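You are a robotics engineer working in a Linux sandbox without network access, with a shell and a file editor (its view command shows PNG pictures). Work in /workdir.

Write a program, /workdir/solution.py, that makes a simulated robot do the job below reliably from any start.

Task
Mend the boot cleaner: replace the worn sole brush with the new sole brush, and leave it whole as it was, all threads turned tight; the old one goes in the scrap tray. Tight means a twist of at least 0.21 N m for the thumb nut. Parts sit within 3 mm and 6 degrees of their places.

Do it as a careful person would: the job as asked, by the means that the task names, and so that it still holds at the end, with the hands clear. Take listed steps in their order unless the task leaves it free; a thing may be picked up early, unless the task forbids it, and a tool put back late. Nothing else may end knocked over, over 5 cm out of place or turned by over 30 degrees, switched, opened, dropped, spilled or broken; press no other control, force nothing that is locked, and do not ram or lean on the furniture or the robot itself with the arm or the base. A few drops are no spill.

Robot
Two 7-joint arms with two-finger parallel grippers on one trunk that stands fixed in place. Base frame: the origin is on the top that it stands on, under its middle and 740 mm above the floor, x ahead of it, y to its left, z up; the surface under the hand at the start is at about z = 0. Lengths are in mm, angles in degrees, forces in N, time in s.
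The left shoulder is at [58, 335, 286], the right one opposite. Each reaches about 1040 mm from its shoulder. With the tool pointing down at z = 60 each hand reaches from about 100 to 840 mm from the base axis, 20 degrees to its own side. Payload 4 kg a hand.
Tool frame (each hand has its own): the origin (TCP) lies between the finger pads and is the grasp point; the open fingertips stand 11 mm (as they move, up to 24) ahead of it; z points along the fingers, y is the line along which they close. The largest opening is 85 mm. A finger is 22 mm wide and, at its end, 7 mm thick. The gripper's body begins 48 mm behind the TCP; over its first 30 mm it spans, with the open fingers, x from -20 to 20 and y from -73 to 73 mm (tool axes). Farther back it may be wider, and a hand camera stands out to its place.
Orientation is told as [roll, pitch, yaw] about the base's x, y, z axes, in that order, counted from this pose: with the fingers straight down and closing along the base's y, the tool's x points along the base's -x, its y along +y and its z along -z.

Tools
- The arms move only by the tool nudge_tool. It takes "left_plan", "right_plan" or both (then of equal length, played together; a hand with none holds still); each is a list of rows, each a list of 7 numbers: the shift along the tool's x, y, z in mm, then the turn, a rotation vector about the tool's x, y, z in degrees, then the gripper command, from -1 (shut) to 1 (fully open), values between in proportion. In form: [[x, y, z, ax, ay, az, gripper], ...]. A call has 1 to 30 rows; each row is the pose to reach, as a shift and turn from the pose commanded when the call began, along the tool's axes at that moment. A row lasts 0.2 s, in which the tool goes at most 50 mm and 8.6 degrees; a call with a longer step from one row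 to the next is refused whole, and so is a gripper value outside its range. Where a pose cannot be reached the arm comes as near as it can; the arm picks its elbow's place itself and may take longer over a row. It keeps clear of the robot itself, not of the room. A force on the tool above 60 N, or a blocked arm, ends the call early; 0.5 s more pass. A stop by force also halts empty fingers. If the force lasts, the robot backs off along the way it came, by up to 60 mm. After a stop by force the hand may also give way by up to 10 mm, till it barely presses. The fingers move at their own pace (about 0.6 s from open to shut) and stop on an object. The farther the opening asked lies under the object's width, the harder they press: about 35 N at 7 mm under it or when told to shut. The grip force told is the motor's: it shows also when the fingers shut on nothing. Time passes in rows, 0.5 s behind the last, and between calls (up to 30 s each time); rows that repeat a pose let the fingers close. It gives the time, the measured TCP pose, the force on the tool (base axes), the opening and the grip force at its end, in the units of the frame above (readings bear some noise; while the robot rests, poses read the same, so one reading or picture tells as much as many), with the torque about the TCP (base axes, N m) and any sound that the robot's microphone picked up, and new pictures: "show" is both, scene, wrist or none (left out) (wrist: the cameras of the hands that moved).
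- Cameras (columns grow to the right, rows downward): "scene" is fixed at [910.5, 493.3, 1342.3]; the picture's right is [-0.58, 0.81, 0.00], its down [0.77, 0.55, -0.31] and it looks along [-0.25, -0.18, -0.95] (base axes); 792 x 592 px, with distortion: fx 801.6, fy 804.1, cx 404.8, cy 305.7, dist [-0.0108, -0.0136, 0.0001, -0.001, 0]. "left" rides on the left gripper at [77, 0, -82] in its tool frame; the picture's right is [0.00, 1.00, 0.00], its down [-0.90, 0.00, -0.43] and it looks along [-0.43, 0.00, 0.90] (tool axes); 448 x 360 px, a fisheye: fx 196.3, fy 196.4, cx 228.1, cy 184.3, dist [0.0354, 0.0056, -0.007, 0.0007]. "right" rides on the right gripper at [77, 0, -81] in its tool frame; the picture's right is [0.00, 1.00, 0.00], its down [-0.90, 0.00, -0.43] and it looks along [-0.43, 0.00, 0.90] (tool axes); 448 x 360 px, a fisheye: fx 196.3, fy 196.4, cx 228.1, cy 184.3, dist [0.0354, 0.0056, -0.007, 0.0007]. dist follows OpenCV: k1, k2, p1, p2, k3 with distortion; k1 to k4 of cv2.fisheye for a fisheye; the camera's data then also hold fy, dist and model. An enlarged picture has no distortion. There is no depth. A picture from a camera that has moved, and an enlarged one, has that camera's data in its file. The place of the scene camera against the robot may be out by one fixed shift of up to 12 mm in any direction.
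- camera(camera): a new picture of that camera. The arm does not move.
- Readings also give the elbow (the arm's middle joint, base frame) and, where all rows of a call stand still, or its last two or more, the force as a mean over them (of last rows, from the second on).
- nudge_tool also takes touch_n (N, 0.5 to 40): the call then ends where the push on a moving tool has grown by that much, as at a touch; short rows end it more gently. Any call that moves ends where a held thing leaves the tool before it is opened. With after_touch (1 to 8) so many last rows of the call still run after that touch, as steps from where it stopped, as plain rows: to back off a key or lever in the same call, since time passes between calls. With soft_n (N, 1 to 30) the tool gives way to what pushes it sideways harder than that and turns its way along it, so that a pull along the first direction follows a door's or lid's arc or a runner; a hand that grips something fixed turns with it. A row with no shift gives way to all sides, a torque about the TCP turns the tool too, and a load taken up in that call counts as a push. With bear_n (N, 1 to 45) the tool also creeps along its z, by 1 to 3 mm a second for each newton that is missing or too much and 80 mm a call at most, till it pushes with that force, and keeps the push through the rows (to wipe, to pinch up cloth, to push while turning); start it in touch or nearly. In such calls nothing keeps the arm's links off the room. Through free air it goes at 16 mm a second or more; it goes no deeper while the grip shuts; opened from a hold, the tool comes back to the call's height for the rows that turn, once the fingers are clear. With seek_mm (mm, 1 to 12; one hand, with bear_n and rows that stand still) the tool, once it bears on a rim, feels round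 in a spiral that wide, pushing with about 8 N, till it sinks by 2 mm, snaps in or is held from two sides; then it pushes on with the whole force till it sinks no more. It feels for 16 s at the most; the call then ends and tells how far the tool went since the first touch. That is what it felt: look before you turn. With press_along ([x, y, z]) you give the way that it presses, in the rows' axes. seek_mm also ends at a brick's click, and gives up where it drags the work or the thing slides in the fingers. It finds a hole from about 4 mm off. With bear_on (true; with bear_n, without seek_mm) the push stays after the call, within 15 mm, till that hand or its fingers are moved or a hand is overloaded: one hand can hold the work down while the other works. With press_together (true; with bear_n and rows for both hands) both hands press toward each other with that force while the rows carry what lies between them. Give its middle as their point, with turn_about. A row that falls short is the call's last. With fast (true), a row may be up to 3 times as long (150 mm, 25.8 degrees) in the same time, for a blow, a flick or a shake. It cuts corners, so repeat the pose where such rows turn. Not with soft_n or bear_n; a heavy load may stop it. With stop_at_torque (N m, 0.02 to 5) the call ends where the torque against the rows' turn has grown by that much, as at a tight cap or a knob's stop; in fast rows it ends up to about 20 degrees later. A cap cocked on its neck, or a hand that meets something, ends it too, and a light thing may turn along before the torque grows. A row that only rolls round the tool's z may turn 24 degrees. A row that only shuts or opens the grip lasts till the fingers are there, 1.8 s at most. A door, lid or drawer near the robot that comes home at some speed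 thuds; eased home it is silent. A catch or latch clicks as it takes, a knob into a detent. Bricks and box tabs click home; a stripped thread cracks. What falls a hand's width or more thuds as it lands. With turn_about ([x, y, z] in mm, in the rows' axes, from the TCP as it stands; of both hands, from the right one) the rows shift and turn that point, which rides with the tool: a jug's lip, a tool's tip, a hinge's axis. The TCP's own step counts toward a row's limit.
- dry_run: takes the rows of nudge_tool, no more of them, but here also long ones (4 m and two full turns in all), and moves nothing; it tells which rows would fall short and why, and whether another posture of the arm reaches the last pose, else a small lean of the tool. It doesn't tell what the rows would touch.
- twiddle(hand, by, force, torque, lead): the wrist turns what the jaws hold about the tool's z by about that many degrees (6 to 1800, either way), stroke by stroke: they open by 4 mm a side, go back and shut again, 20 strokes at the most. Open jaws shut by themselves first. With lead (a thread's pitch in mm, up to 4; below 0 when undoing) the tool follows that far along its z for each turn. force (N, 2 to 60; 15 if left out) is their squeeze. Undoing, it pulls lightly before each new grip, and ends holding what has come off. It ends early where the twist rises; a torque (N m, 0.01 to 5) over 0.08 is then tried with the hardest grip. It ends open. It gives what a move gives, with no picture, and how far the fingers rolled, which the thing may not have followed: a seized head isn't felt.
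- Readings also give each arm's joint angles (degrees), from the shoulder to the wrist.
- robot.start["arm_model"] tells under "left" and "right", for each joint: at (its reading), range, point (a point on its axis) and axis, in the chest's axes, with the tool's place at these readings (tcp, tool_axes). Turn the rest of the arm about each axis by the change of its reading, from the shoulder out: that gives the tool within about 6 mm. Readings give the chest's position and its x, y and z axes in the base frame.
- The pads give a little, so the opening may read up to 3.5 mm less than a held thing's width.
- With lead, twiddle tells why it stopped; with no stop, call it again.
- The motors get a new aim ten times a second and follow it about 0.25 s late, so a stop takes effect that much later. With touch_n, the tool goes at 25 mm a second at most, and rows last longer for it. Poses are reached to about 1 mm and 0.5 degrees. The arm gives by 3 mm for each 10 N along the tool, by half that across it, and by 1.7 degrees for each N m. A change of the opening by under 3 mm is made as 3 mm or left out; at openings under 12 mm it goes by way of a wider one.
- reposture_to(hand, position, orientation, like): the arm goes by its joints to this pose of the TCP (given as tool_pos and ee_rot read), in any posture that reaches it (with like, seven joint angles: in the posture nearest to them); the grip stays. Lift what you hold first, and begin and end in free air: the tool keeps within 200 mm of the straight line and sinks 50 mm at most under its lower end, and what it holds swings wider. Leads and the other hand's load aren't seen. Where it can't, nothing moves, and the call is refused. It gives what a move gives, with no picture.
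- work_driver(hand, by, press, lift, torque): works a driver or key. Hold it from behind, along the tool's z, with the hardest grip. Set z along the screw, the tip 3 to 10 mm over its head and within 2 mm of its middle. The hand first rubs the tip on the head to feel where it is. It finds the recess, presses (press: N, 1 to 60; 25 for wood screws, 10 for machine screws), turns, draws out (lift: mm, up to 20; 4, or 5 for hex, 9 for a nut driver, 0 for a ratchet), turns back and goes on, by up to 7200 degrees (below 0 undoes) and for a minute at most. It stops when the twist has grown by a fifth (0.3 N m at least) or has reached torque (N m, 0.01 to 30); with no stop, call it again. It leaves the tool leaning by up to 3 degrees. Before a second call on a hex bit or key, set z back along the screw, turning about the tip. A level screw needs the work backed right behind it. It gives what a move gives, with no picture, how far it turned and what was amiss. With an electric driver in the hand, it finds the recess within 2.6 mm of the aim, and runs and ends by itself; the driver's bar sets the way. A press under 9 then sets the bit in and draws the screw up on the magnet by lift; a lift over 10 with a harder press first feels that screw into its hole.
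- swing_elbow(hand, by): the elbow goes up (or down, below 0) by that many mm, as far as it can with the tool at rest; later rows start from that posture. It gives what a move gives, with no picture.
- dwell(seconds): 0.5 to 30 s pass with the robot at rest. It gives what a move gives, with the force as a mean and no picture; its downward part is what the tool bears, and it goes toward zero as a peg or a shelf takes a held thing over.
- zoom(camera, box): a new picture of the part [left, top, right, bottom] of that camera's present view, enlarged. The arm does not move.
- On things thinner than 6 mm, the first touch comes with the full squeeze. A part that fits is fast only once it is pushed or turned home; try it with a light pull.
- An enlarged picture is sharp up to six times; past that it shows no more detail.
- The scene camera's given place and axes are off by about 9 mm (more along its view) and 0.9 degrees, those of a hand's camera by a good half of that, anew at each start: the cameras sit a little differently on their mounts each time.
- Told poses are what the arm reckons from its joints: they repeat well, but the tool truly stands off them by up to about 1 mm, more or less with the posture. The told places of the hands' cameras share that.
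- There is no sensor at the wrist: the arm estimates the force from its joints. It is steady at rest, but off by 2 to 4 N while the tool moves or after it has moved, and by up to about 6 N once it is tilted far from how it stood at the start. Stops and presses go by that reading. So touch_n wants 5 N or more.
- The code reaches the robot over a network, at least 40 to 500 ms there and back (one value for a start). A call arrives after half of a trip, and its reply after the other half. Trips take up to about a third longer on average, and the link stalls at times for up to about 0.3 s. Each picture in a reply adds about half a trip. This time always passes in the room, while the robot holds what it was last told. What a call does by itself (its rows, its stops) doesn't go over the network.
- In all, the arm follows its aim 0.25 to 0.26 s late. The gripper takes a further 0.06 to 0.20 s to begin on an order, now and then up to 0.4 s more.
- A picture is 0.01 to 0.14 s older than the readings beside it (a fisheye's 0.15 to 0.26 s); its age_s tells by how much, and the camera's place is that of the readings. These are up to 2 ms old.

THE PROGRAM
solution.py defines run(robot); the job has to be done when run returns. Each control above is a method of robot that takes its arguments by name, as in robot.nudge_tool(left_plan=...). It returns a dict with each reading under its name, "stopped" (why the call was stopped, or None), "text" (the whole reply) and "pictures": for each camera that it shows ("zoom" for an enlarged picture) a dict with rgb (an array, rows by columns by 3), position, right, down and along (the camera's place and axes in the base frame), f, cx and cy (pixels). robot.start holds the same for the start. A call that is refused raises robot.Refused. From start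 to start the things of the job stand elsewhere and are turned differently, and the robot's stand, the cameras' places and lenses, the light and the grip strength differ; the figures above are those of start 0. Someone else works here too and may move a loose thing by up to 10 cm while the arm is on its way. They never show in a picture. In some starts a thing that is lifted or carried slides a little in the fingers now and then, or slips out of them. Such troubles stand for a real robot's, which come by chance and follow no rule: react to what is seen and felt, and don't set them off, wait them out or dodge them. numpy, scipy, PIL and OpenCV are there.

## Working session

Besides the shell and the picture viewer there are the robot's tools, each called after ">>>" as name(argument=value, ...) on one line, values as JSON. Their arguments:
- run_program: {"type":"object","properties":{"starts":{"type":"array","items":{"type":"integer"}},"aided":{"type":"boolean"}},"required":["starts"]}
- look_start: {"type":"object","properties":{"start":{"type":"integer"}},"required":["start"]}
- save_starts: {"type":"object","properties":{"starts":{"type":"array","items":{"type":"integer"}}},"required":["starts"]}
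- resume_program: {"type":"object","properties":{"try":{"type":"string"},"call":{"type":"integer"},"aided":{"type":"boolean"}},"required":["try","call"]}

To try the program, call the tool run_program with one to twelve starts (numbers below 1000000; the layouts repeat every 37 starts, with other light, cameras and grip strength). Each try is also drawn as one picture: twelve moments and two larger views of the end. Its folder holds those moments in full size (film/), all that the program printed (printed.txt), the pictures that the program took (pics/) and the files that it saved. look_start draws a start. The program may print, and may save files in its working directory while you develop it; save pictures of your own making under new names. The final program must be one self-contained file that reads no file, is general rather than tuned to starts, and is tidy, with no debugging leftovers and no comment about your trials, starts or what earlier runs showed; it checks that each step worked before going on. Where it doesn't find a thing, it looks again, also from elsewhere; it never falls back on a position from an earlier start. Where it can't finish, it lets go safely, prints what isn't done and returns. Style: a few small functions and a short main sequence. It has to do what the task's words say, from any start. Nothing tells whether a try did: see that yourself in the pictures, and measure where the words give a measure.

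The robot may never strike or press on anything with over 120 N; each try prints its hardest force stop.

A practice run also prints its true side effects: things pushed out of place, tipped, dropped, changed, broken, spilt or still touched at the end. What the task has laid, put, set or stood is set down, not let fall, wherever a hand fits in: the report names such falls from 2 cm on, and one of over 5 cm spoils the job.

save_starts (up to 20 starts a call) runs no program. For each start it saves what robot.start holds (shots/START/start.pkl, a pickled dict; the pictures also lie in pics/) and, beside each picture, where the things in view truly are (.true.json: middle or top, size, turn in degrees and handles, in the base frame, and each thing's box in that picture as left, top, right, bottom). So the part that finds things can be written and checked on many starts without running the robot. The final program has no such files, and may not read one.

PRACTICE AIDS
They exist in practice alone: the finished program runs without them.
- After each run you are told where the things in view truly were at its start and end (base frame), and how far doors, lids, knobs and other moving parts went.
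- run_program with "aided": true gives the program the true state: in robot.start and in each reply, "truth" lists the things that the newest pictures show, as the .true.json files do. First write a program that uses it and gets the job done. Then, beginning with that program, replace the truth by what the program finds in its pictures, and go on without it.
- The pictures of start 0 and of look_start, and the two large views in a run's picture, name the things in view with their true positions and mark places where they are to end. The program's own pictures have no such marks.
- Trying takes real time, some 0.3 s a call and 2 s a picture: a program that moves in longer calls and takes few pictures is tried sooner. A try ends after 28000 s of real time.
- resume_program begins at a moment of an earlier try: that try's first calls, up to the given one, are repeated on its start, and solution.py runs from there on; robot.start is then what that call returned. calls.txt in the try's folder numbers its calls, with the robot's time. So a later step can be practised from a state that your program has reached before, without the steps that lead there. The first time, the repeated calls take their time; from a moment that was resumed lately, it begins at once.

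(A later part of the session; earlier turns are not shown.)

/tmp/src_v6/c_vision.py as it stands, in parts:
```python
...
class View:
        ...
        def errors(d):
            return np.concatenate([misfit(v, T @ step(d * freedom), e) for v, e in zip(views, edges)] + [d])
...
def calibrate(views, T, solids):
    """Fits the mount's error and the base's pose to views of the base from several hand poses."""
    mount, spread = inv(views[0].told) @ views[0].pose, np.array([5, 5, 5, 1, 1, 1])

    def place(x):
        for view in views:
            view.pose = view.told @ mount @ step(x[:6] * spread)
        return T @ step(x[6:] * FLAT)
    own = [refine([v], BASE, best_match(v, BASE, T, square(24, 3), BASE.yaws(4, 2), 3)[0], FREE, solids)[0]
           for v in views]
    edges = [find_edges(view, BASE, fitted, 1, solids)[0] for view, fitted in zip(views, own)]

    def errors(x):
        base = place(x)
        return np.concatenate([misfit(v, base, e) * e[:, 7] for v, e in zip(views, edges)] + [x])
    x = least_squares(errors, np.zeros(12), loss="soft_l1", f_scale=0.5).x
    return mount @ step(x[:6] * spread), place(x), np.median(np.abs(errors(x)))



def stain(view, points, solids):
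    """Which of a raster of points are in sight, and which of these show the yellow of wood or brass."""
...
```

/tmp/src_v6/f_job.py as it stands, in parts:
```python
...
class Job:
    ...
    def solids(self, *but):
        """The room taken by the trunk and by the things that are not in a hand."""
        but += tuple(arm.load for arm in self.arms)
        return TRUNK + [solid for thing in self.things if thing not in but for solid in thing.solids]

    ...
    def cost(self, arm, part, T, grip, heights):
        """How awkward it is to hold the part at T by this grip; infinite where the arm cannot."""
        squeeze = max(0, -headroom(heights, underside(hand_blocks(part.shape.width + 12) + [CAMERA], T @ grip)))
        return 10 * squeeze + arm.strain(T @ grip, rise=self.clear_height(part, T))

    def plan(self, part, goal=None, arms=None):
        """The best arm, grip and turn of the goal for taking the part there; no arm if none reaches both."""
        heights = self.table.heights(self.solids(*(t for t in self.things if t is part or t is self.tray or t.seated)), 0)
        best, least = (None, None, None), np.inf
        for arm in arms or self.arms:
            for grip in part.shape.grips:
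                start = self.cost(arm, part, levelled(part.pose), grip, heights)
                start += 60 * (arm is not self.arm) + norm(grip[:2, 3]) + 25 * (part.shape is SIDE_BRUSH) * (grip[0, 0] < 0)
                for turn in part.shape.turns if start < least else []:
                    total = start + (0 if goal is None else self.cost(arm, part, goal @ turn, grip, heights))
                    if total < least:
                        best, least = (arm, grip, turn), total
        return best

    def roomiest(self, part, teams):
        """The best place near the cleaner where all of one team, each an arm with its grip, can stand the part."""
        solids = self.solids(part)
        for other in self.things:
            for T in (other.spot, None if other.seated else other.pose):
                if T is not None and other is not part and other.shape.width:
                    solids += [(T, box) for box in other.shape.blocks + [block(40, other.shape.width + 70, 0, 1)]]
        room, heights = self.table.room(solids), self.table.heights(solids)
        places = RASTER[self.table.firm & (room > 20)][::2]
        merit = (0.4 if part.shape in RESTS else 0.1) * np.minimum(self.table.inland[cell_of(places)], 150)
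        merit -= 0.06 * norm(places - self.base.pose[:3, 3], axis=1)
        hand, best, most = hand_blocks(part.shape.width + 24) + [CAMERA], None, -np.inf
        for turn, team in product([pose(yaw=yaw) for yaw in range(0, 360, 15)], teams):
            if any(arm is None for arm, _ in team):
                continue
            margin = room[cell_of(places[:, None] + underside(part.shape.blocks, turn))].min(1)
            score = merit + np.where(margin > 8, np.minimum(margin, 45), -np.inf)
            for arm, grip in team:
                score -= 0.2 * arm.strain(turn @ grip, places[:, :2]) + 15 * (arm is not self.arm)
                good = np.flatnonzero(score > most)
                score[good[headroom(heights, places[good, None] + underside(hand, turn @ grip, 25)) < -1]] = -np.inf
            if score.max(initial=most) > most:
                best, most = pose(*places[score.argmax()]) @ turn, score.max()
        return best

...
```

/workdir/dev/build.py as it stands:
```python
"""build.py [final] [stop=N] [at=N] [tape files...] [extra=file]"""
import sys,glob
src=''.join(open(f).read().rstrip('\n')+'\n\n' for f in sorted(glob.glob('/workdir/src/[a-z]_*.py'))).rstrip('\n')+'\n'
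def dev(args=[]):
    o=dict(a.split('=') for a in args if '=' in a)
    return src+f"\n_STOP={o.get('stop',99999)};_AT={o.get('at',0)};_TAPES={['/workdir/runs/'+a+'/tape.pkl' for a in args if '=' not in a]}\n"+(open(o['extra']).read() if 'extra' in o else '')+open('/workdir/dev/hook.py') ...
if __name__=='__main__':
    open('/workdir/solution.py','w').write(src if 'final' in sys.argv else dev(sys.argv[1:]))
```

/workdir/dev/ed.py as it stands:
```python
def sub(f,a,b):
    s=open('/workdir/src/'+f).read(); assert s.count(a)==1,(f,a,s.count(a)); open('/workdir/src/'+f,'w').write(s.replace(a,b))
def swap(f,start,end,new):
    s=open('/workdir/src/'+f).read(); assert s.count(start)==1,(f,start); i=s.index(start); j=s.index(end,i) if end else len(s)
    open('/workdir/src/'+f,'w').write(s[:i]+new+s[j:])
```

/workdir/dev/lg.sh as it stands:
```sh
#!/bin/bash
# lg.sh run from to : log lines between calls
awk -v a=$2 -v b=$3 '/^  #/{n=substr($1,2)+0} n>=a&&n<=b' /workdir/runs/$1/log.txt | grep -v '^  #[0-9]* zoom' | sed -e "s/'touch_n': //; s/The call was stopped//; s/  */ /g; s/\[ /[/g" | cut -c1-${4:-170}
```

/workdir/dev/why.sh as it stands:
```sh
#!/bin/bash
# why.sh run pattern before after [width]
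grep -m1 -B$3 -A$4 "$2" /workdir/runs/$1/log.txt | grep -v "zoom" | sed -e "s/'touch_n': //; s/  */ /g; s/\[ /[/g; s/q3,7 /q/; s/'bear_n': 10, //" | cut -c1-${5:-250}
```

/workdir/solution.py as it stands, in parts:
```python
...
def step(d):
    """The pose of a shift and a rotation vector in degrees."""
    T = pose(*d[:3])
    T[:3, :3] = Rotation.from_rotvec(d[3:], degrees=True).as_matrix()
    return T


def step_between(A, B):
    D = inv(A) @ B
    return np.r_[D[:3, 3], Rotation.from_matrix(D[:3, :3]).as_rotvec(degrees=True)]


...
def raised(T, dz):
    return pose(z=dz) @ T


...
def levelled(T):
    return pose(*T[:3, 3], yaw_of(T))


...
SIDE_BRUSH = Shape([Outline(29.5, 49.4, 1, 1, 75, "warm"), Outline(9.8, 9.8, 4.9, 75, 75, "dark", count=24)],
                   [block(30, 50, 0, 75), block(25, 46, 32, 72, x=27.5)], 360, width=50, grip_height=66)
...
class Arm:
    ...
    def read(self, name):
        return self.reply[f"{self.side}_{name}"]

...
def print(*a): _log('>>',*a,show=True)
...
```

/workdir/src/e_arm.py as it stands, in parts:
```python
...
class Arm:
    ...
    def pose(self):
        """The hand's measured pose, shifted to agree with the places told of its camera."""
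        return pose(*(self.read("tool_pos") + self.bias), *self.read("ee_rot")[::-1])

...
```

```bash
cd /workdir; grep -h "out of reach" runs/029_*/log.txt | sed -e "s/  */ /g; s/\[ /[/g; s/ F\[.*q3,7/ q/; s/hand out of reach, approached as far as the arm can: row [0-9]* //; s/(1 is at the shoulder)//" | cut -c1-175; dev/lg.sh 029_start11 203 209 200
```

```text
 #21 l swing_elbow {'by': 200} t48.7 p[285.3 -41.9 220.2] r[-0.1 -0.2 -2.1] q -18,116 ['left hand out of reach, approached as far as the arm can: row 1']
 #56 r swing_elbow {'by': 200} t200.5 p[249.4 -37.3 379.9] r[0. -0.1 -2. ] q -69,107 ['right hand out of reach, approached as far as the arm can: row 1']
 #158 l swing_elbow {'by': 200} t464.7 p[210.2 -38.4 186.1] r[-0.2 0.2 95.2] q -16,10 ['left hand out of reach, approached as far as the arm can: row 1']
 #336 l swing_elbow {'by': 200} t847.8 p[592.7 257.1 170.2] r[0. -0.1 -61.9] q 8,-121 ['left hand out of reach, approached as far as the arm can: row 1']
 #21 r swing_elbow {'by': 200} t46.7 p[315.5 2.4 219.8] r[0. 0.2 -3.9] q -12,119 ['right hand out of reach, approached as far as the arm can: row 1']
 #28 r swing_elbow {'by': 200} t74.8 p[334.2 54.3 161.4] r[-0.1 0. 108.3] q 13,-119 ['right hand out of reach, approached as far as the arm can: row 1']
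 #107 r swing_elbow {'by': 200} t340.7 p[19.6 126.1 56.9] r[0. 0.1 -60.2] q -21,6 ['right hand out of reach, approached as far as the arm can: row 1']
 #139 l swing_elbow {'by': 200} t401.4 p[201.3 -15.6 220. ] r[-0.1 -0.3 120.3] q -27,-17 ['left hand out of reach, approached as far as the arm can: row 1']
 #143 l swing_elbow {'by': 200} t408.6 p[314.5 15.4 219.6] r[0.1 0.2 5.2] q -23,115 ['left hand out of reach, approached as far as the arm can: row 1']
 #26 l swing_elbow {'by': 200} t76.5 p[568.1 297.6 161.4] r[0.1 -0.1 50.3] q -22,114 ['left hand out of reach, approached as far as the arm can: row 1']
 #125 l swing_elbow {'by': 200} t391.7 p[430.2 151.4 170.1] r[0.1 0. 46.6] q -14,101 ['left hand out of reach, approached as far as the arm can: row 1']
 #5 l swing_elbow {'by': 200} t19.6 p[491.5 185. 400.4] r[0.2 0. 46.5] q 14,119 ['left hand out of reach, approached as far as the arm can: row 1']
 #12 l swing_elbow {'by': 200} t33.6 p[491.7 184.3 400.9] r[0.2 0.1 -83.6] q 32,-106 ['left hand out of reach, approached as far as the arm can: row 1']
 #72 l swing_elbow {'by': 200} t230.4 p[409.9 100.6 162.3] r[-0.1 -0.1 20.7] q -16,118 ['left hand out of reach, approached as far as the arm can: row 1']
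 #131 l swing_elbow {'by': 200} t413.4 p[411. 101.3 139.5] r[0.1 0. 45.5] q -11,95 ['left hand out of reach, approached as far as the arm can: row 1']
 #122 l swing_elbow {'by': 200} t384.7 p[356.9 79.2 170.3] r[-0.1 0.2 27.4] q -33,97 ['left hand out of reach, approached as far as the arm can: row 1']
 #60 l swing_elbow {'by': 200} t216.0 p[15.1 -179.2 57.1] r[0. 0.1 45. ] q -12,30 ['left hand out of reach, approached as far as the arm can: row 1']
 #100 r swing_elbow {'by': 200} t360.9 p[264.2 -256.7 379.8] r[0.1 0.1 -36. ] q 25,112 ['right hand out of reach, approached as far as the arm can: row 1']
 fit#203 FRAME [493.1 246.9 138.4 5.9 0. 0. ] share 0.96
 fit#203 FRAME [493.1 246.9 138.4 5.9 0. 0. ] share 0.96
 fit#203 FRAME [493.1 246.9 138.4 5.9 0.1 0. ] share 0.96
 hold change [-0.1 -0.1 0.1 -0. -0. 0.1] now [-0.6 0.3 -24.2 180. 0. 0. ]
 #204 l 2 t526.5 p[493.8 247. 163.1] r[-0.3 0.1 -173.8] F[1. -1.5 -3.1] Tz0.09 o72.1/40.6 q3,7 1,-17 
 #205 l 3 {6.0} t528.7 p[493.8 247.5 132.3] r[-0.3 0. -173.8] F[0.2 -2.8 -0.8] Tz0.08 o72.1/40.5 q3,7 1,-16 ['STOP2 touch']
 #206 l 2 {'bear_n': 10, 'seek_mm': 4} t532.7 p[492.6 247.1 119.4] r[-0.1 1.9 -173.9] F[0.7 -2.9 -0.8] Tz0.35 o72.1/41.0 q3,7 1,-17 ['the left: [-1.2, 0.0, -9.3]', 'STOP2 it sank and bears again, or i
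 #207 l 2 {6.0} t533.7 p[492.5 247.2 119.6] r[-0.1 1.9 -173.9] F[0.7 -2.6 -1.2] Tz0.33 o72.1/41.2 q3,7 1,-17 ['STOP1 touch']
 #208 l 2 {'bear_n': 10, 'seek_mm': 4} t541.4 p[494.4 246.9 54.4] r[-0.1 -2.2 -173.7] F[-0.1 -1.7 1.3] Tz0.3 o72.1/40.7 q3,7 0,-15 ['the left: [1.8, -0.2, -64.6]', 'STOP2 it sank and bears again, or i
 #209 l 7 {6.0} t542.6 p[494.6 246.9 54.7] r[-0.1 -2.3 -173.7] F[0.5 -1.8 -1. ] Tz0.18 o72.1/41.4 q3,7 0,-15 ['STOP3 touch']
 lowered keeper frame off [-0.9 0.8 -0. -0.1 -2.3 0.4]
```

```bash
cd /workdir; python3 dev/build.py final; awk 'length>120{print FILENAME":"FNR": "length}' src/*.py; python3 -m pyflakes solution.py 2>&1 | head; python3 - <<'E'
import ast,re,collections
s=open('/workdir/solution.py').read(); t=ast.parse(s); names=collections.Counter(re.findall(r'[A-Za-z_]\w*',s))
for n in ast.walk(t):
    if isinstance(n,(ast.FunctionDef,ast.ClassDef)) and names[n.name]<2: print('unused',n.name)
    if isinstance(n,ast.Name) and isinstance(n.ctx,ast.Store) and names[n.id]<2: print('unused',n.id)
    if isinstance(n,ast.Attribute) and isinstance(n.ctx,ast.Store) and names[n.attr]<2: print('unused',n.attr)
    if isinstance(n,ast.FunctionDef) and n.end_lineno-n.lineno>22: print('long',n.name,n.end_lineno-n.lineno)
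print(len(s.split('\n')))
E
awk 'length>120' src/*.py
```

```text
src/e_arm.py:92: 122
src/f_job.py:149: 123
src/f_job.py:226: 122
src/f_job.py:231: 124
src/f_job.py:314: 123
python3.13: No module named pyflakes
long find_edges 31
long resting_pose 23
unused run
long chart 23
long track_down 25
long roomiest 23
1249
        self.aim = self.pose if astray or "out of reach" in self.reply["text"] else self.aim @ step(ends[misses.argmin()])
                thing.pose = min((T @ turn for turn in thing.shape.turns), key=lambda T: norm(step_between(before, T)[3:]))
        heights = self.table.heights(self.solids(*(t for t in self.things if t is part or t is self.tray or t.seated)), 0)
                start += 60 * (arm is not self.arm) + norm(grip[:2, 3]) + 25 * (part.shape is SIDE_BRUSH) * (grip[0, 0] < 0)
                sways = [raised(over_post, z) @ pose(y=2 * (-1) ** i) for i, z in enumerate(np.arange(gap + 1.5, 0, -0.4))]
```

```bash
cd /workdir; python3 - <<'E'
exec(open('dev/ed.py').read())
sub('e_arm.py','''        self.aim = self.pose if astray or "out of reach" in self.reply["text"] else self.aim @ step(ends[misses.argmin()])
''','''        fell_short = astray or "out of reach" in self.reply["text"]
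        self.aim = self.pose if fell_short else self.aim @ step(ends[misses.argmin()])
''')
sub('f_job.py','''                thing.pose = min((T @ turn for turn in thing.shape.turns), key=lambda T: norm(step_between(before, T)[3:]))
''','''                thing.pose = T @ min(thing.shape.turns, key=lambda turn: norm(step_between(before, T @ turn)[3:]))
''')
swap('f_job.py','    def plan(self','    def roomiest(','''    def plan(self, part, goal=None, arms=None):
        """The best arm, grip and turn of the goal for taking the part there; no arm if none reaches both."""
        ignored = [thing for thing in self.things if thing in (part, self.tray) or thing.seated]
        heights, best, least = self.table.heights(self.solids(*ignored), 0), (None, None, None), np.inf
        for arm, grip in product(arms or self.arms, part.shape.grips):
            start = self.cost(arm, part, levelled(part.pose), grip, heights) + 60 * (arm is not self.arm)
            start += norm(grip[:2, 3]) + 25 * (part.shape is SIDE_BRUSH and grip[0, 0] < 0)
            for turn in part.shape.turns if start < least else []:
                total = start + 300 * (part is self.frame and turn[0, 0] < 0)
                total += 0 if goal is None else self.cost(arm, part, goal @ turn, grip, heights)
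                if total < least:
                    best, least = (arm, grip, turn), total
        return best

''')
sub('f_job.py','''                sways = [raised(over_post, z) @ pose(y=2 * (-1) ** i) for i, z in enumerate(np.arange(gap + 1.5, 0, -0.4))]
''','''                levels = np.arange(gap + 1.5, 0, -0.4)
                sways = [raised(over_post, z) @ pose(y=2 * (-1) ** i) for i, z in enumerate(levels)]
''')
sub('c_vision.py','''np.median(np.abs(errors(x)))



def stain''','''np.median(np.abs(errors(x)))


def stain''')
E
python3 dev/plans.py | head -3; python3 dev/build.py final; awk 'length>120' solution.py; python3 -c "import solution"; grep -n -B3 -A1 '^# -----' solution.py | head -40; cp -r src /tmp/src_v7
```

```text
0 llllllr worn l new - tray l | 1 rlrlllr worn l new r tray l | 2 llllrrr worn l new r tray l
3 rlllrrr worn l new r tray l | 4 rrrlrrr worn l new r tray l | 5 rlllrrr worn l new r tray l
6 llrlllr worn l new r tray l | 7 llrlllr worn l new r tray l | 8 llrlllr worn - new l tray r
24-    """A step failed in a way that another attempt may mend."""
25-
26-
27:# ---------------------------------------------------------------- poses
28-
--
93-    return grid(span(reach, pitch), span(reach, pitch))
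94-
95-
96:# ---------------------------------------------------------------- the parts' shapes
97-
--
220-    return raised(hand, max(0, lowest(part.shape.blocks, part.pose) + 2 - tips))
221-
222-
223:# ---------------------------------------------------------------- vision
224-
--
431-    return propped if propped[1] > flat[1] + 0.03 else flat
432-
433-
434:# ---------------------------------------------------------------- the table
435-
--
509-    return (points[..., 2] - heights[cell_of(points)]).min(-1)
510-
511-
512:# ---------------------------------------------------------------- an arm
513-
--
701-        return view
702-
703-
704:# ---------------------------------------------------------------- the job
705-
```

>>> run_program(starts=[27,28,29,30,31,32,33,34,35,36])

```text
start 27: the program ran to its end; ended at 1051 s after 356 calls; force stops 0; side effects: none; picture: runs/030_start27/film.png
truly, at the start (base frame, mm): boot cleaner base middle [374.0, 109.0, 62.0], turned -168.0 degrees; keeper frame middle [374.0, 109.0, 42.0], turned -168.0 degrees; new sole brush middle [449.0, 309.0, 20.0], turned 125.0 degrees; side brush middle [460.0, 127.0, 71.0], turned -168.0 degrees; side brush middle [287.0, 91.0, 71.0], turned 12.0 degrees; thumb nut middle [472.0, 129.0, 117.0], turned -168.0 degrees; thumb nut middle [276.0, 89.0, 117.0], turned -168.0 degrees; worn sole brush middle [374.0, 109.0, 34.0], turned -168.0 degrees; scrap top [780.0, 275.0, 4.0], turned 180.0 degrees; leaflet middle [469.0, -229.0, 133.0], turned -177.0 degrees
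truly, at the end (base frame, mm): boot cleaner base middle [374.0, 109.0, 62.0], turned -168.0 degrees; keeper frame middle [373.0, 109.0, 42.0], turned -168.0 degrees; new sole brush middle [374.0, 109.0, 34.0], turned -168.0 degrees; side brush middle [460.0, 127.0, 71.0], turned -168.0 degrees; side brush middle [288.0, 91.0, 71.0], turned 10.0 degrees; thumb nut middle [472.0, 129.0, 117.0], turned 170.0 degrees; thumb nut middle [276.0, 89.0, 117.0], turned 171.0 degrees; worn sole brush middle [780.0, 274.0, 24.0], turned 180.0 degrees; scrap top [780.0, 275.0, 4.0], turned 180.0 degrees; leaflet middle [469.0, -229.0, 133.0], turned -177.0 degrees; scrap tray middle [780.0, 275.0, 15.0], turned 180.0 degrees
The boot cleaner is mended.

start 28: the program ran to its end; ended at 1188 s after 418 calls; force stops 0; side effects: none; picture: runs/030_start28/film.png
truly, at the start (base frame, mm): boot cleaner base middle [389.0, 208.0, 62.0], turned 121.0 degrees; keeper frame middle [389.0, 208.0, 42.0], turned 121.0 degrees; new sole brush middle [85.0, 158.0, 20.0], turned -136.0 degrees; side brush middle [434.0, 132.0, 71.0], turned 121.0 degrees; side brush middle [343.0, 284.0, 71.0], turned -59.0 degrees; thumb nut middle [441.0, 122.0, 117.0], turned 121.0 degrees; thumb nut middle [337.0, 294.0, 117.0], turned 121.0 degrees; worn sole brush middle [389.0, 208.0, 34.0], turned 121.0 degrees; scrap top [780.0, 275.0, 4.0], turned 180.0 degrees; leaflet middle [452.0, -182.0, 133.0], turned -160.0 degrees
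truly, at the end (base frame, mm): boot cleaner base middle [389.0, 208.0, 62.0], turned 121.0 degrees; keeper frame middle [389.0, 208.0, 42.0], turned 121.0 degrees; new sole brush middle [389.0, 209.0, 34.0], turned -59.0 degrees; side brush middle [434.0, 133.0, 71.0], turned 123.0 degrees; side brush middle [343.0, 284.0, 71.0], turned -59.0 degrees; thumb nut middle [441.0, 122.0, 117.0], turned 110.0 degrees; thumb nut middle [338.0, 294.0, 117.0], turned 97.0 degrees; worn sole brush middle [779.0, 274.0, 24.0], turned 180.0 degrees; scrap top [780.0, 275.0, 4.0], turned 180.0 degrees; leaflet middle [452.0, -182.0, 133.0], turned -160.0 degrees; scrap tray middle [780.0, 275.0, 15.0], turned 180.0 degrees
the new sole brush did not come down on its place; trying again
the side brush slipped from the fingers; trying again
The boot cleaner is mended.

start 29: the program ran to its end; ended at 1020 s after 367 calls; force stops 0; side effects: none; picture: runs/030_start29/film.png
truly, at the start (base frame, mm): boot cleaner base middle [525.0, 36.0, 62.0], turned 173.0 degrees; keeper frame middle [525.0, 36.0, 42.0], turned 173.0 degrees; new sole brush middle [368.0, 236.0, 20.0], turned 59.0 degrees; side brush middle [612.0, 25.0, 71.0], turned 173.0 degrees; side brush middle [437.0, 47.0, 71.0], turned -7.0 degrees; thumb nut middle [624.0, 24.0, 117.0], turned 173.0 degrees; thumb nut middle [425.0, 48.0, 117.0], turned 173.0 degrees; worn sole brush middle [525.0, 36.0, 34.0], turned 173.0 degrees; scrap top [780.0, 275.0, 4.0], turned 180.0 degrees; leaflet middle [589.0, -224.0, 133.0], turned 161.0 degrees
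truly, at the end (base frame, mm): boot cleaner base middle [525.0, 36.0, 62.0], turned 173.0 degrees; keeper frame middle [525.0, 35.0, 42.0], turned 173.0 degrees; new sole brush middle [525.0, 36.0, 34.0], turned -7.0 degrees; side brush middle [612.0, 24.0, 71.0], turned 173.0 degrees; side brush middle [437.0, 47.0, 71.0], turned -7.0 degrees; thumb nut middle [624.0, 24.0, 117.0], turned 153.0 degrees; thumb nut middle [425.0, 48.0, 117.0], turned 153.0 degrees; worn sole brush middle [780.0, 275.0, 24.0], turned 180.0 degrees; scrap top [780.0, 275.0, 4.0], turned -180.0 degrees; leaflet middle [589.0, -224.0, 133.0], turned 161.0 degrees; scrap tray middle [780.0, 275.0, 15.0], turned -180.0 degrees
the fingers missed the thumb nut; trying again
The boot cleaner is mended.

start 30: the program ran to its end; ended at 1096 s after 380 calls; force stops 0; side effects: none; picture: runs/030_start30/film.png
truly, at the start (base frame, mm): boot cleaner base middle [401.0, 211.0, 62.0], turned -168.0 degrees; keeper frame middle [401.0, 211.0, 42.0], turned -168.0 degrees; new sole brush middle [148.0, 170.0, 20.0], turned 144.0 degrees; side brush middle [487.0, 230.0, 71.0], turned -168.0 degrees; side brush middle [315.0, 192.0, 71.0], turned 12.0 degrees; thumb nut middle [499.0, 233.0, 117.0], turned -168.0 degrees; thumb nut middle [303.0, 190.0, 117.0], turned -168.0 degrees; worn sole brush middle [401.0, 211.0, 34.0], turned -168.0 degrees; scrap top [780.0, 275.0, 4.0], turned 180.0 degrees; leaflet middle [353.0, -186.0, 133.0], turned 170.0 degrees
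truly, at the end (base frame, mm): boot cleaner base middle [400.0, 212.0, 62.0], turned -168.0 degrees; keeper frame middle [401.0, 212.0, 42.0], turned -168.0 degrees; new sole brush middle [401.0, 213.0, 34.0], turned 12.0 degrees; side brush middle [486.0, 230.0, 71.0], turned -170.0 degrees; side brush middle [314.0, 195.0, 71.0], turned 13.0 degrees; thumb nut middle [498.0, 233.0, 117.0], turned 170.0 degrees; thumb nut middle [302.0, 192.0, 117.0], turned 171.0 degrees; worn sole brush middle [780.0, 276.0, 24.0], turned -180.0 degrees; scrap top [780.0, 275.0, 4.0], turned 180.0 degrees; scrap tray middle [780.0, 275.0, 15.0], turned 180.0 degrees
The boot cleaner is mended.

start 31: the program ran to its end; ended at 596 s after 201 calls; force stops 0; side effects: none; picture: runs/030_start31/film.png
truly, at the start (base frame, mm): boot cleaner base middle [171.0, 73.0, 62.0], turned 100.0 degrees; keeper frame middle [171.0, 73.0, 42.0], turned 100.0 degrees; new sole brush middle [426.0, 197.0, 20.0], turned -88.0 degrees; side brush middle [186.0, -14.0, 71.0], turned 100.0 degrees; side brush middle [155.0, 160.0, 71.0], turned -80.0 degrees; thumb nut middle [188.0, -26.0, 117.0], turned 100.0 degrees; thumb nut middle [153.0, 171.0, 117.0], turned 100.0 degrees; worn sole brush middle [171.0, 73.0, 34.0], turned 100.0 degrees; scrap top [375.0, -280.0, 4.0], turned 90.0 degrees; scrap tray middle [375.0, -280.0, 15.0], turned 90.0 degrees
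truly, at the end (base frame, mm): boot cleaner base middle [171.0, 73.0, 62.0], turned 100.0 degrees; keeper frame middle [344.0, 5.0, 12.0], turned 106.0 degrees; new sole brush middle [171.0, 73.0, 34.0], turned -80.0 degrees; side brush middle [293.0, 202.0, 38.0], turned 91.0 degrees; side brush middle [249.0, 301.0, 38.0], turned -149.0 degrees; thumb nut middle [274.0, -128.0, 8.0], turned 72.0 degrees; thumb nut middle [35.0, 104.0, 8.0], turned 139.0 degrees; worn sole brush middle [377.0, -281.0, 24.0], turned 90.0 degrees; scrap top [375.0, -280.0, 4.0], turned 90.0 degrees; leaflet middle [-190.0, -16.0, 133.0], turned 90.0 degrees
the new sole brush did not come down on its place; trying again
Stopped: there is no room to put the new sole brush down. Not done: put in the new sole brush, put in the keeper frame, put in the side brush, put in the side brush, put on the thumb nut, put on the thumb nut.

start 32: the program ran to its end; ended at 1021 s after 369 calls; force stops 0; side effects: none; picture: runs/030_start32/film.png
truly, at the start (base frame, mm): boot cleaner base middle [496.0, 176.0, 62.0], turned -125.0 degrees; keeper frame middle [496.0, 176.0, 42.0], turned -125.0 degrees; new sole brush middle [261.0, 301.0, 20.0], turned 145.0 degrees; side brush middle [547.0, 248.0, 71.0], turned -125.0 degrees; side brush middle [445.0, 104.0, 71.0], turned 55.0 degrees; thumb nut middle [554.0, 258.0, 117.0], turned -125.0 degrees; thumb nut middle [439.0, 94.0, 117.0], turned -125.0 degrees; worn sole brush middle [496.0, 176.0, 34.0], turned -125.0 degrees; scrap top [780.0, 275.0, 4.0], turned 180.0 degrees; leaflet middle [515.0, -186.0, 133.0], turned 162.0 degrees
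truly, at the end (base frame, mm): boot cleaner base middle [496.0, 176.0, 62.0], turned -125.0 degrees; keeper frame middle [496.0, 176.0, 42.0], turned -126.0 degrees; new sole brush middle [496.0, 176.0, 34.0], turned 55.0 degrees; side brush middle [548.0, 248.0, 71.0], turned -126.0 degrees; side brush middle [445.0, 105.0, 71.0], turned 54.0 degrees; thumb nut middle [554.0, 258.0, 117.0], turned -142.0 degrees; thumb nut middle [438.0, 95.0, 117.0], turned -141.0 degrees; worn sole brush middle [779.0, 276.0, 24.0], turned -180.0 degrees; scrap top [780.0, 275.0, 4.0], turned 180.0 degrees; scrap tray middle [780.0, 275.0, 15.0], turned 180.0 degrees
The boot cleaner is mended.

start 33: the program ran to its end; ended at 503 s after 183 calls; force stops 0; side effects: none; picture: runs/030_start33/film.png
truly, at the start (base frame, mm): boot cleaner base middle [227.0, -8.0, 62.0], turned 56.0 degrees; keeper frame middle [227.0, -8.0, 42.0], turned 56.0 degrees; new sole brush middle [283.0, 314.0, 20.0], turned -45.0 degrees; side brush middle [177.0, -81.0, 71.0], turned 56.0 degrees; side brush middle [276.0, 66.0, 71.0], turned -124.0 degrees; thumb nut middle [171.0, -91.0, 117.0], turned 56.0 degrees; thumb nut middle [282.0, 76.0, 117.0], turned 56.0 degrees; worn sole brush middle [227.0, -8.0, 34.0], turned 56.0 degrees; scrap top [325.0, -330.0, 4.0], turned 90.0 degrees; scrap tray middle [325.0, -330.0, 15.0], turned 90.0 degrees
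truly, at the end (base frame, mm): boot cleaner base middle [227.0, -8.0, 62.0], turned 56.0 degrees; keeper frame middle [226.0, -7.0, 42.0], turned 56.0 degrees; new sole brush middle [283.0, 314.0, 20.0], turned -45.0 degrees; side brush middle [177.0, -80.0, 72.0], turned 57.0 degrees; side brush middle [276.0, 67.0, 72.0], turned -124.0 degrees; thumb nut middle [201.0, 64.0, 22.0], turned -44.0 degrees; thumb nut middle [312.0, 175.0, 8.0], turned 67.0 degrees; worn sole brush middle [227.0, -7.0, 34.0], turned 56.0 degrees; scrap top [325.0, -330.0, 4.0], turned 90.0 degrees; leaflet middle [-189.0, 105.0, 133.0], turned 95.0 degrees
the thumb nut slipped from the fingers; trying again
the fingers met something on their way to the thumb nut; trying again
the fingers met something on their way to the thumb nut; trying again
the fingers met something on their way to the thumb nut; trying again
the fingers met something on their way to the thumb nut; trying again
the fingers met something on their way to the thumb nut; trying again
the fingers met something on their way to the thumb nut; trying again
the fingers met something on their way to the thumb nut; trying again
the fingers met something on their way to the thumb nut; trying again
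Stopped: the thumb nut could not be brought to its place. Not done: take off the thumb nut, lay down the side brush, lay down the side brush, lay down the keeper frame, discard the worn sole brush, put in the new sole brush, put in the keeper frame, put in the side brush, put in the side brush, put on the thumb nut, put on the thumb nut.

start 34: the program ran to its end; ended at 1178 s after 379 calls; force stops 0; side effects: none; picture: runs/030_start34/film.png
truly, at the start (base frame, mm): boot cleaner base middle [309.0, -286.0, 62.0], turned 98.0 degrees; keeper frame middle [309.0, -286.0, 42.0], turned 98.0 degrees; new sole brush middle [272.0, 42.0, 20.0], turned -162.0 degrees; side brush middle [321.0, -373.0, 71.0], turned 98.0 degrees; side brush middle [296.0, -198.0, 71.0], turned -82.0 degrees; thumb nut middle [323.0, -385.0, 117.0], turned 98.0 degrees; thumb nut middle [294.0, -187.0, 117.0], turned 98.0 degrees; worn sole brush middle [309.0, -286.0, 34.0], turned 98.0 degrees; scrap top [375.0, -580.0, 4.0], turned 90.0 degrees; scrap tray middle [375.0, -580.0, 15.0], turned 90.0 degrees
truly, at the end (base frame, mm): boot cleaner base middle [309.0, -286.0, 62.0], turned 98.0 degrees; keeper frame middle [309.0, -287.0, 42.0], turned 98.0 degrees; new sole brush middle [309.0, -286.0, 34.0], turned 98.0 degrees; side brush middle [322.0, -373.0, 71.0], turned 98.0 degrees; side brush middle [296.0, -198.0, 71.0], turned -82.0 degrees; thumb nut middle [323.0, -385.0, 117.0], turned 77.0 degrees; thumb nut middle [294.0, -187.0, 117.0], turned 76.0 degrees; worn sole brush middle [375.0, -581.0, 24.0], turned 90.0 degrees; scrap top [375.0, -580.0, 4.0], turned 90.0 degrees; scrap tray middle [375.0, -580.0, 15.0], turned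 90.0 degrees
The boot cleaner is mended.

start 35: the program ran to its end; ended at 1026 s after 395 calls; force stops 0; side effects: none; picture: runs/030_start35/film.png
truly, at the start (base frame, mm): boot cleaner base middle [219.0, 38.0, 62.0], turned 58.0 degrees; keeper frame middle [219.0, 38.0, 42.0], turned 58.0 degrees; new sole brush middle [269.0, 363.0, 20.0], turned 78.0 degrees; side brush middle [172.0, -37.0, 71.0], turned 58.0 degrees; side brush middle [267.0, 112.0, 71.0], turned -122.0 degrees; thumb nut middle [166.0, -47.0, 117.0], turned 58.0 degrees; thumb nut middle [273.0, 122.0, 117.0], turned 58.0 degrees; worn sole brush middle [219.0, 38.0, 34.0], turned 58.0 degrees; scrap top [325.0, -330.0, 4.0], turned 90.0 degrees; scrap tray middle [325.0, -330.0, 15.0], turned 90.0 degrees
truly, at the end (base frame, mm): boot cleaner base middle [219.0, 38.0, 62.0], turned 58.0 degrees; keeper frame middle [219.0, 37.0, 42.0], turned 58.0 degrees; new sole brush middle [220.0, 38.0, 34.0], turned 58.0 degrees; side brush middle [172.0, -37.0, 71.0], turned 58.0 degrees; side brush middle [267.0, 111.0, 71.0], turned -122.0 degrees; thumb nut middle [166.0, -47.0, 117.0], turned 38.0 degrees; thumb nut middle [273.0, 122.0, 117.0], turned 38.0 degrees; worn sole brush middle [325.0, -330.0, 24.0], turned 90.0 degrees; scrap top [325.0, -330.0, 4.0], turned 90.0 degrees
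the side brush slipped from the fingers; trying again
the thumb nut does not come free; trying again
The boot cleaner is mended.

start 36: the program ran to its end; ended at 1082 s after 382 calls; force stops 0; side effects: none; picture: runs/030_start36/film.png
truly, at the start (base frame, mm): boot cleaner base middle [267.0, 66.0, 62.0], turned 56.0 degrees; keeper frame middle [267.0, 66.0, 42.0], turned 56.0 degrees; new sole brush middle [405.0, 463.0, 20.0], turned 78.0 degrees; side brush middle [217.0, -7.0, 71.0], turned 56.0 degrees; side brush middle [317.0, 139.0, 71.0], turned -124.0 degrees; thumb nut middle [210.0, -16.0, 117.0], turned 56.0 degrees; thumb nut middle [323.0, 149.0, 117.0], turned 56.0 degrees; worn sole brush middle [267.0, 66.0, 34.0], turned 56.0 degrees; scrap top [375.0, -280.0, 4.0], turned 90.0 degrees
truly, at the end (base frame, mm): boot cleaner base middle [267.0, 66.0, 62.0], turned 56.0 degrees; keeper frame middle [268.0, 67.0, 42.0], turned 56.0 degrees; new sole brush middle [267.0, 66.0, 34.0], turned -124.0 degrees; side brush middle [218.0, -7.0, 71.0], turned 55.0 degrees; side brush middle [317.0, 138.0, 71.0], turned -125.0 degrees; thumb nut middle [211.0, -16.0, 117.0], turned 33.0 degrees; thumb nut middle [324.0, 149.0, 117.0], turned 36.0 degrees; worn sole brush middle [375.0, -282.0, 24.0], turned 90.0 degrees; scrap top [375.0, -280.0, 4.0], turned 90.0 degrees
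the fingers missed the keeper frame; trying again
The boot cleaner is mended.
```

```bash
cd /workdir; python3 dev/build.py stop=300; ls runs/030_start31 runs/030_start31/pics | head -20; tail -12 runs/030_start31/calls.txt
```

```text
runs/030_start31:
calls.txt
film
film.png
pics
printed.txt
solution.py

runs/030_start31/pics:
000_left.json
000_left.png
000_right.json
000_right.png
000_scene.json
000_scene.png
007_right.json
007_right.png
011_right.json
011_right.png
015_right.json
190 541.5 s nudge_tool
191 542.7 s nudge_tool
192 559.9 s nudge_tool
193 561.0 s nudge_tool
194 566.1 s nudge_tool
195 571.4 s nudge_tool
196 576.2 s nudge_tool
197 581.0 s nudge_tool
198 584.6 s nudge_tool
199 585.8 s nudge_tool
200 587.5 s nudge_tool
201 595.5 s nudge_tool
```

>>> run_program(starts=[31,28,33], aided=true)

```text
start 31: the program ran to its end; ended at 761 s after 300 calls; force stops 1, the hardest at 60 N; side effects: none; picture: runs/031_start31/film.png
truly, at the start (base frame, mm): boot cleaner base middle [171.0, 73.0, 62.0], turned 100.0 degrees; keeper frame middle [171.0, 73.0, 42.0], turned 100.0 degrees; new sole brush middle [426.0, 197.0, 20.0], turned -88.0 degrees; side brush middle [186.0, -14.0, 71.0], turned 100.0 degrees; side brush middle [155.0, 160.0, 71.0], turned -80.0 degrees; thumb nut middle [188.0, -26.0, 117.0], turned 100.0 degrees; thumb nut middle [153.0, 171.0, 117.0], turned 100.0 degrees; worn sole brush middle [171.0, 73.0, 34.0], turned 100.0 degrees; scrap top [375.0, -280.0, 4.0], turned 90.0 degrees; scrap tray middle [375.0, -280.0, 15.0], turned 90.0 degrees
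truly, at the end (base frame, mm): boot cleaner base middle [171.0, 73.0, 62.0], turned 100.0 degrees; keeper frame middle [172.0, 73.0, 42.0], turned 100.0 degrees; new sole brush middle [171.0, 73.0, 34.0], turned -80.0 degrees; side brush middle [187.0, -13.0, 72.0], turned 99.0 degrees; side brush middle [156.0, 159.0, 72.0], turned -81.0 degrees; thumb nut middle [274.0, -129.0, 8.0], turned 73.0 degrees; thumb nut middle [344.0, 305.0, 8.0], turned 105.0 degrees; worn sole brush middle [376.0, -283.0, 24.0], turned 90.0 degrees; scrap top [375.0, -280.0, 4.0], turned 90.0 degrees; leaflet middle [-190.0, -16.0, 133.0], turned 90.0 degrees
>> the new sole brush did not come down on its place; trying again
calls 300 time 761.3 cpu 19

start 28: the program ran to its end; ended at 772 s after 300 calls; force stops 0; side effects: none; picture: runs/031_start28/film.png
truly, at the start (base frame, mm): boot cleaner base middle [389.0, 208.0, 62.0], turned 121.0 degrees; keeper frame middle [389.0, 208.0, 42.0], turned 121.0 degrees; new sole brush middle [85.0, 158.0, 20.0], turned -136.0 degrees; side brush middle [434.0, 132.0, 71.0], turned 121.0 degrees; side brush middle [343.0, 284.0, 71.0], turned -59.0 degrees; thumb nut middle [441.0, 122.0, 117.0], turned 121.0 degrees; thumb nut middle [337.0, 294.0, 117.0], turned 121.0 degrees; worn sole brush middle [389.0, 208.0, 34.0], turned 121.0 degrees; scrap top [780.0, 275.0, 4.0], turned 180.0 degrees; leaflet middle [452.0, -182.0, 133.0], turned -160.0 degrees
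truly, at the end (base frame, mm): boot cleaner base middle [389.0, 208.0, 62.0], turned 121.0 degrees; keeper frame middle [389.0, 209.0, 42.0], turned 121.0 degrees; new sole brush middle [389.0, 208.0, 34.0], turned -59.0 degrees; side brush middle [435.0, 132.0, 72.0], turned 121.0 degrees; side brush middle [344.0, 284.0, 72.0], turned -60.0 degrees; thumb nut middle [469.0, 16.0, 8.0], turned 148.0 degrees; thumb nut middle [337.0, 294.0, 124.0], turned 124.0 degrees; worn sole brush middle [779.0, 274.0, 24.0], turned -180.0 degrees; scrap top [780.0, 275.0, 4.0], turned 180.0 degrees
calls 300 time 770.8 cpu 21

start 33: the program ran to its end; ended at 743 s after 300 calls; force stops 0; side effects: none; picture: runs/031_start33/film.png
truly, at the start (base frame, mm): boot cleaner base middle [227.0, -8.0, 62.0], turned 56.0 degrees; keeper frame middle [227.0, -8.0, 42.0], turned 56.0 degrees; new sole brush middle [283.0, 314.0, 20.0], turned -45.0 degrees; side brush middle [177.0, -81.0, 71.0], turned 56.0 degrees; side brush middle [276.0, 66.0, 71.0], turned -124.0 degrees; thumb nut middle [171.0, -91.0, 117.0], turned 56.0 degrees; thumb nut middle [282.0, 76.0, 117.0], turned 56.0 degrees; worn sole brush middle [227.0, -8.0, 34.0], turned 56.0 degrees; scrap top [325.0, -330.0, 4.0], turned 90.0 degrees; scrap tray middle [325.0, -330.0, 15.0], turned 90.0 degrees
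truly, at the end (base frame, mm): boot cleaner base middle [227.0, -8.0, 62.0], turned 56.0 degrees; keeper frame middle [228.0, -7.0, 42.0], turned 56.0 degrees; new sole brush middle [227.0, -7.0, 34.0], turned -124.0 degrees; side brush middle [178.0, -80.0, 72.0], turned 56.0 degrees; side brush middle [276.0, 65.0, 72.0], turned -123.0 degrees; thumb nut middle [184.0, 196.0, 8.0], turned 80.0 degrees; thumb nut middle [300.0, 186.0, 8.0], turned 60.0 degrees; worn sole brush middle [326.0, -330.0, 24.0], turned 90.0 degrees; scrap top [325.0, -330.0, 4.0], turned 90.0 degrees; leaflet middle [-189.0, 105.0, 133.0], turned 95.0 degrees
calls 300 time 742.9 cpu 20
```

```bash
cd /workdir; dev/why.sh 031_start31 'did not come down' 24 1 215; python3 dev/events.py runs/031_start31 | cut -c1-150; grep -m1 "stops so far" runs/031_start31/log.txt | cut -c1-300
```

```text
 hold change [2.6 -0.3 6.8 0. -0. -0.8] now [-12.4 -0.1 -18.2 -0.8 0. 0. ]
 #179 r 4 {7} t482.4 p[427.7 183.3 31.8] r[0.1 -0.1 -89.1] F[1.1 0.7 -0.9] Tz-0.15 o49.9/38.6 q-18,26 
 #180 r 1 {12} t483.3 p[427.6 183.1 39.5] r[0.1 -0.1 -89.1] F[1. -0.4 -0.3] Tz0.04 o49.9/38.5 q-18,26 
place new sole brush base
 #181 r 21 t488.2 p[173.8 61.3 154.4] r[0. -0.4 -80. ] F[2. -0.2 -1.9] Tz-0.21 o49.9/38.7 q-26,12 
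 #182 r 4 t489.6 p[174. 61.5 154.4] r[0. -0.4 -80. ] F[1.9 -0.2 -1.9] Tz-0.21 o49.9/39.0 q-26,12 
 fit#183 NEW_BRUSH [170.1 72.6 138.4 -81.3 0. 0. ] share 0.72
 fit#183 NEW_BRUSH [171.3 74.7 131.7 -81.3 0. 0. ] share 0.77
 fit#183 NEW_BRUSH [171.2 73.7 137.5 -81.3 -3.2 -0. ] share 0.76
 hold change [0.5 -1.2 2. 0. 0. -0.4] now [-12. -1.3 -16.3 -1.2 0. 0. ]
 #184 r 2 t490.8 p[173.6 63.1 154.2] r[0.5 -0.1 -79.5] F[0.9 -0.8 -1. ] Tz0.08 o49.9/38.4 q-26,12 
 #185 r 3 {6.0} t496.2 p[174.1 61.9 44.8] r[0.4 -0.2 -79.6] F[1.6 -1.8 1.1] Tz0.04 o49.9/39.1 q-19,5 ['STOP3 touch']
 #186 r 2 {'seek_mm': 4} t501.5 p[173.6 60.5 39.3] r[0.1 0. -80. ] F[1.4 -2.8 1.9] Tz0.06 o49.9/38.4 q-19,5 ['the right: [-0.5, -1.4, -5.7]', 'STOP2 it sank and bears again, or is held from two sides']
 #187 r 1 {6.0} t502.6 p[173.6 60.5 39.2] r[0.1 0.1 -80. ] F[1.4 -2. 1.6] Tz0.09 o49.9/39.0 q-19,5 ['STOP1 touch']
 #188 r 2 {'seek_mm': 4} t519.8 p[173.3 59.8 37.4] r[0.3 -0.8 -80.4] F[-0.4 -0.3 7.7] Tz0.3 o49.9/38.5 q-19,4 ['the right: [-0.2, -0.5, -1.6]']
 #189 r 1 {6.0} t520.6 p[173.3 59.7 37.3] r[0.3 -0.7 -80.4] F[-0.8 -0.2 10. ] Tz0.42 o49.9/38.6 q-19,4 
 #190 r 12 {6.0} t521.6 p[173.3 59.4 37.5] r[0.2 -0.6 -80.5] F[0.9 0.2 0.8] Tz0.27 o49.9/39.1 q-19,4 ['STOP2 touch']
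 #191 r 2 {'seek_mm': 4} t538.6 p[172.9 60.6 35.6] r[0.3 0.8 -80.4] F[3.2 -0.2 5.4] Tz0.34 o49.9/38.8 q-19,4 ['the right: [-0.4, 1.3, -1.6]']
 #192 r 11 {6.0} t539.7 p[173. 60.4 35.7] r[0.1 0.9 -80.4] F[1.7 -0.7 0.2] Tz0.35 o49.9/38.6 q-19,4 ['STOP3 touch']
 #193 r 2 {'seek_mm': 4} t548.5 p[173.4 60.7 35.3] r[-0.3 0.6 -81.7] F[1.2 -2.1 1.7] Tz0.44 o50.6/38.5 q-19,4 ['the right: [0.4, 0.2, -0.3]', 'stops so far: 1, the hardest at 60 N', 'STOP2 the force on the tool pass
 #194 r 11 {6.0} t549.8 p[173.3 60.7 35.2] r[-0.2 0.5 -81.6] F[1.3 -1.4 1.3] Tz0.29 o50.6/38.6 q-19,3 ['stops so far: 1, the hardest at 60 N', 'STOP4 touch']
 lowered new sole brush off [1.6 -1.6 5.3 -0.2 0.5 -1.9]
 #195 r 3 {15} t555.0 p[174.2 61.1 151.4] r[-0.2 0.5 -82.6] F[0.4 -0.6 -1.1] Tz-0.22 o50.6/39.7 q-26,10 ['stops so far: 1, the hardest at 60 N']
>> the new sole brush did not come down on its place; trying again
move new sole brush base
031_start31 239 slide keeper frame [ -0.   0. -13.   0.] [  0.  -1. -13.   3.] z 133 stopped in row 1 (right hand): the force on the tool changed
031_start31 242 slide keeper frame [ -0.  -0. -12.   3.] [  1.  -0. -13.   0.] z 42 stopped in row 7 (right hand): the force on the tool changed
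  #193 r 2 {'bear_n': 10, 'seek_mm': 4} t548.5 p[173.4  60.7  35.3] r[ -0.3   0.6 -81.7] F[ 1.2 -2.1  1.7] Tz0.44 o50.6/38.5 q3,7 -19,4 ['the right: [0.4, 0.2, -0.3]', 'stops so far: 1, the hardest at 60 N', 'STOP2 the force on the tool passed its limit at 60 N (the readings are from after the stop)
```

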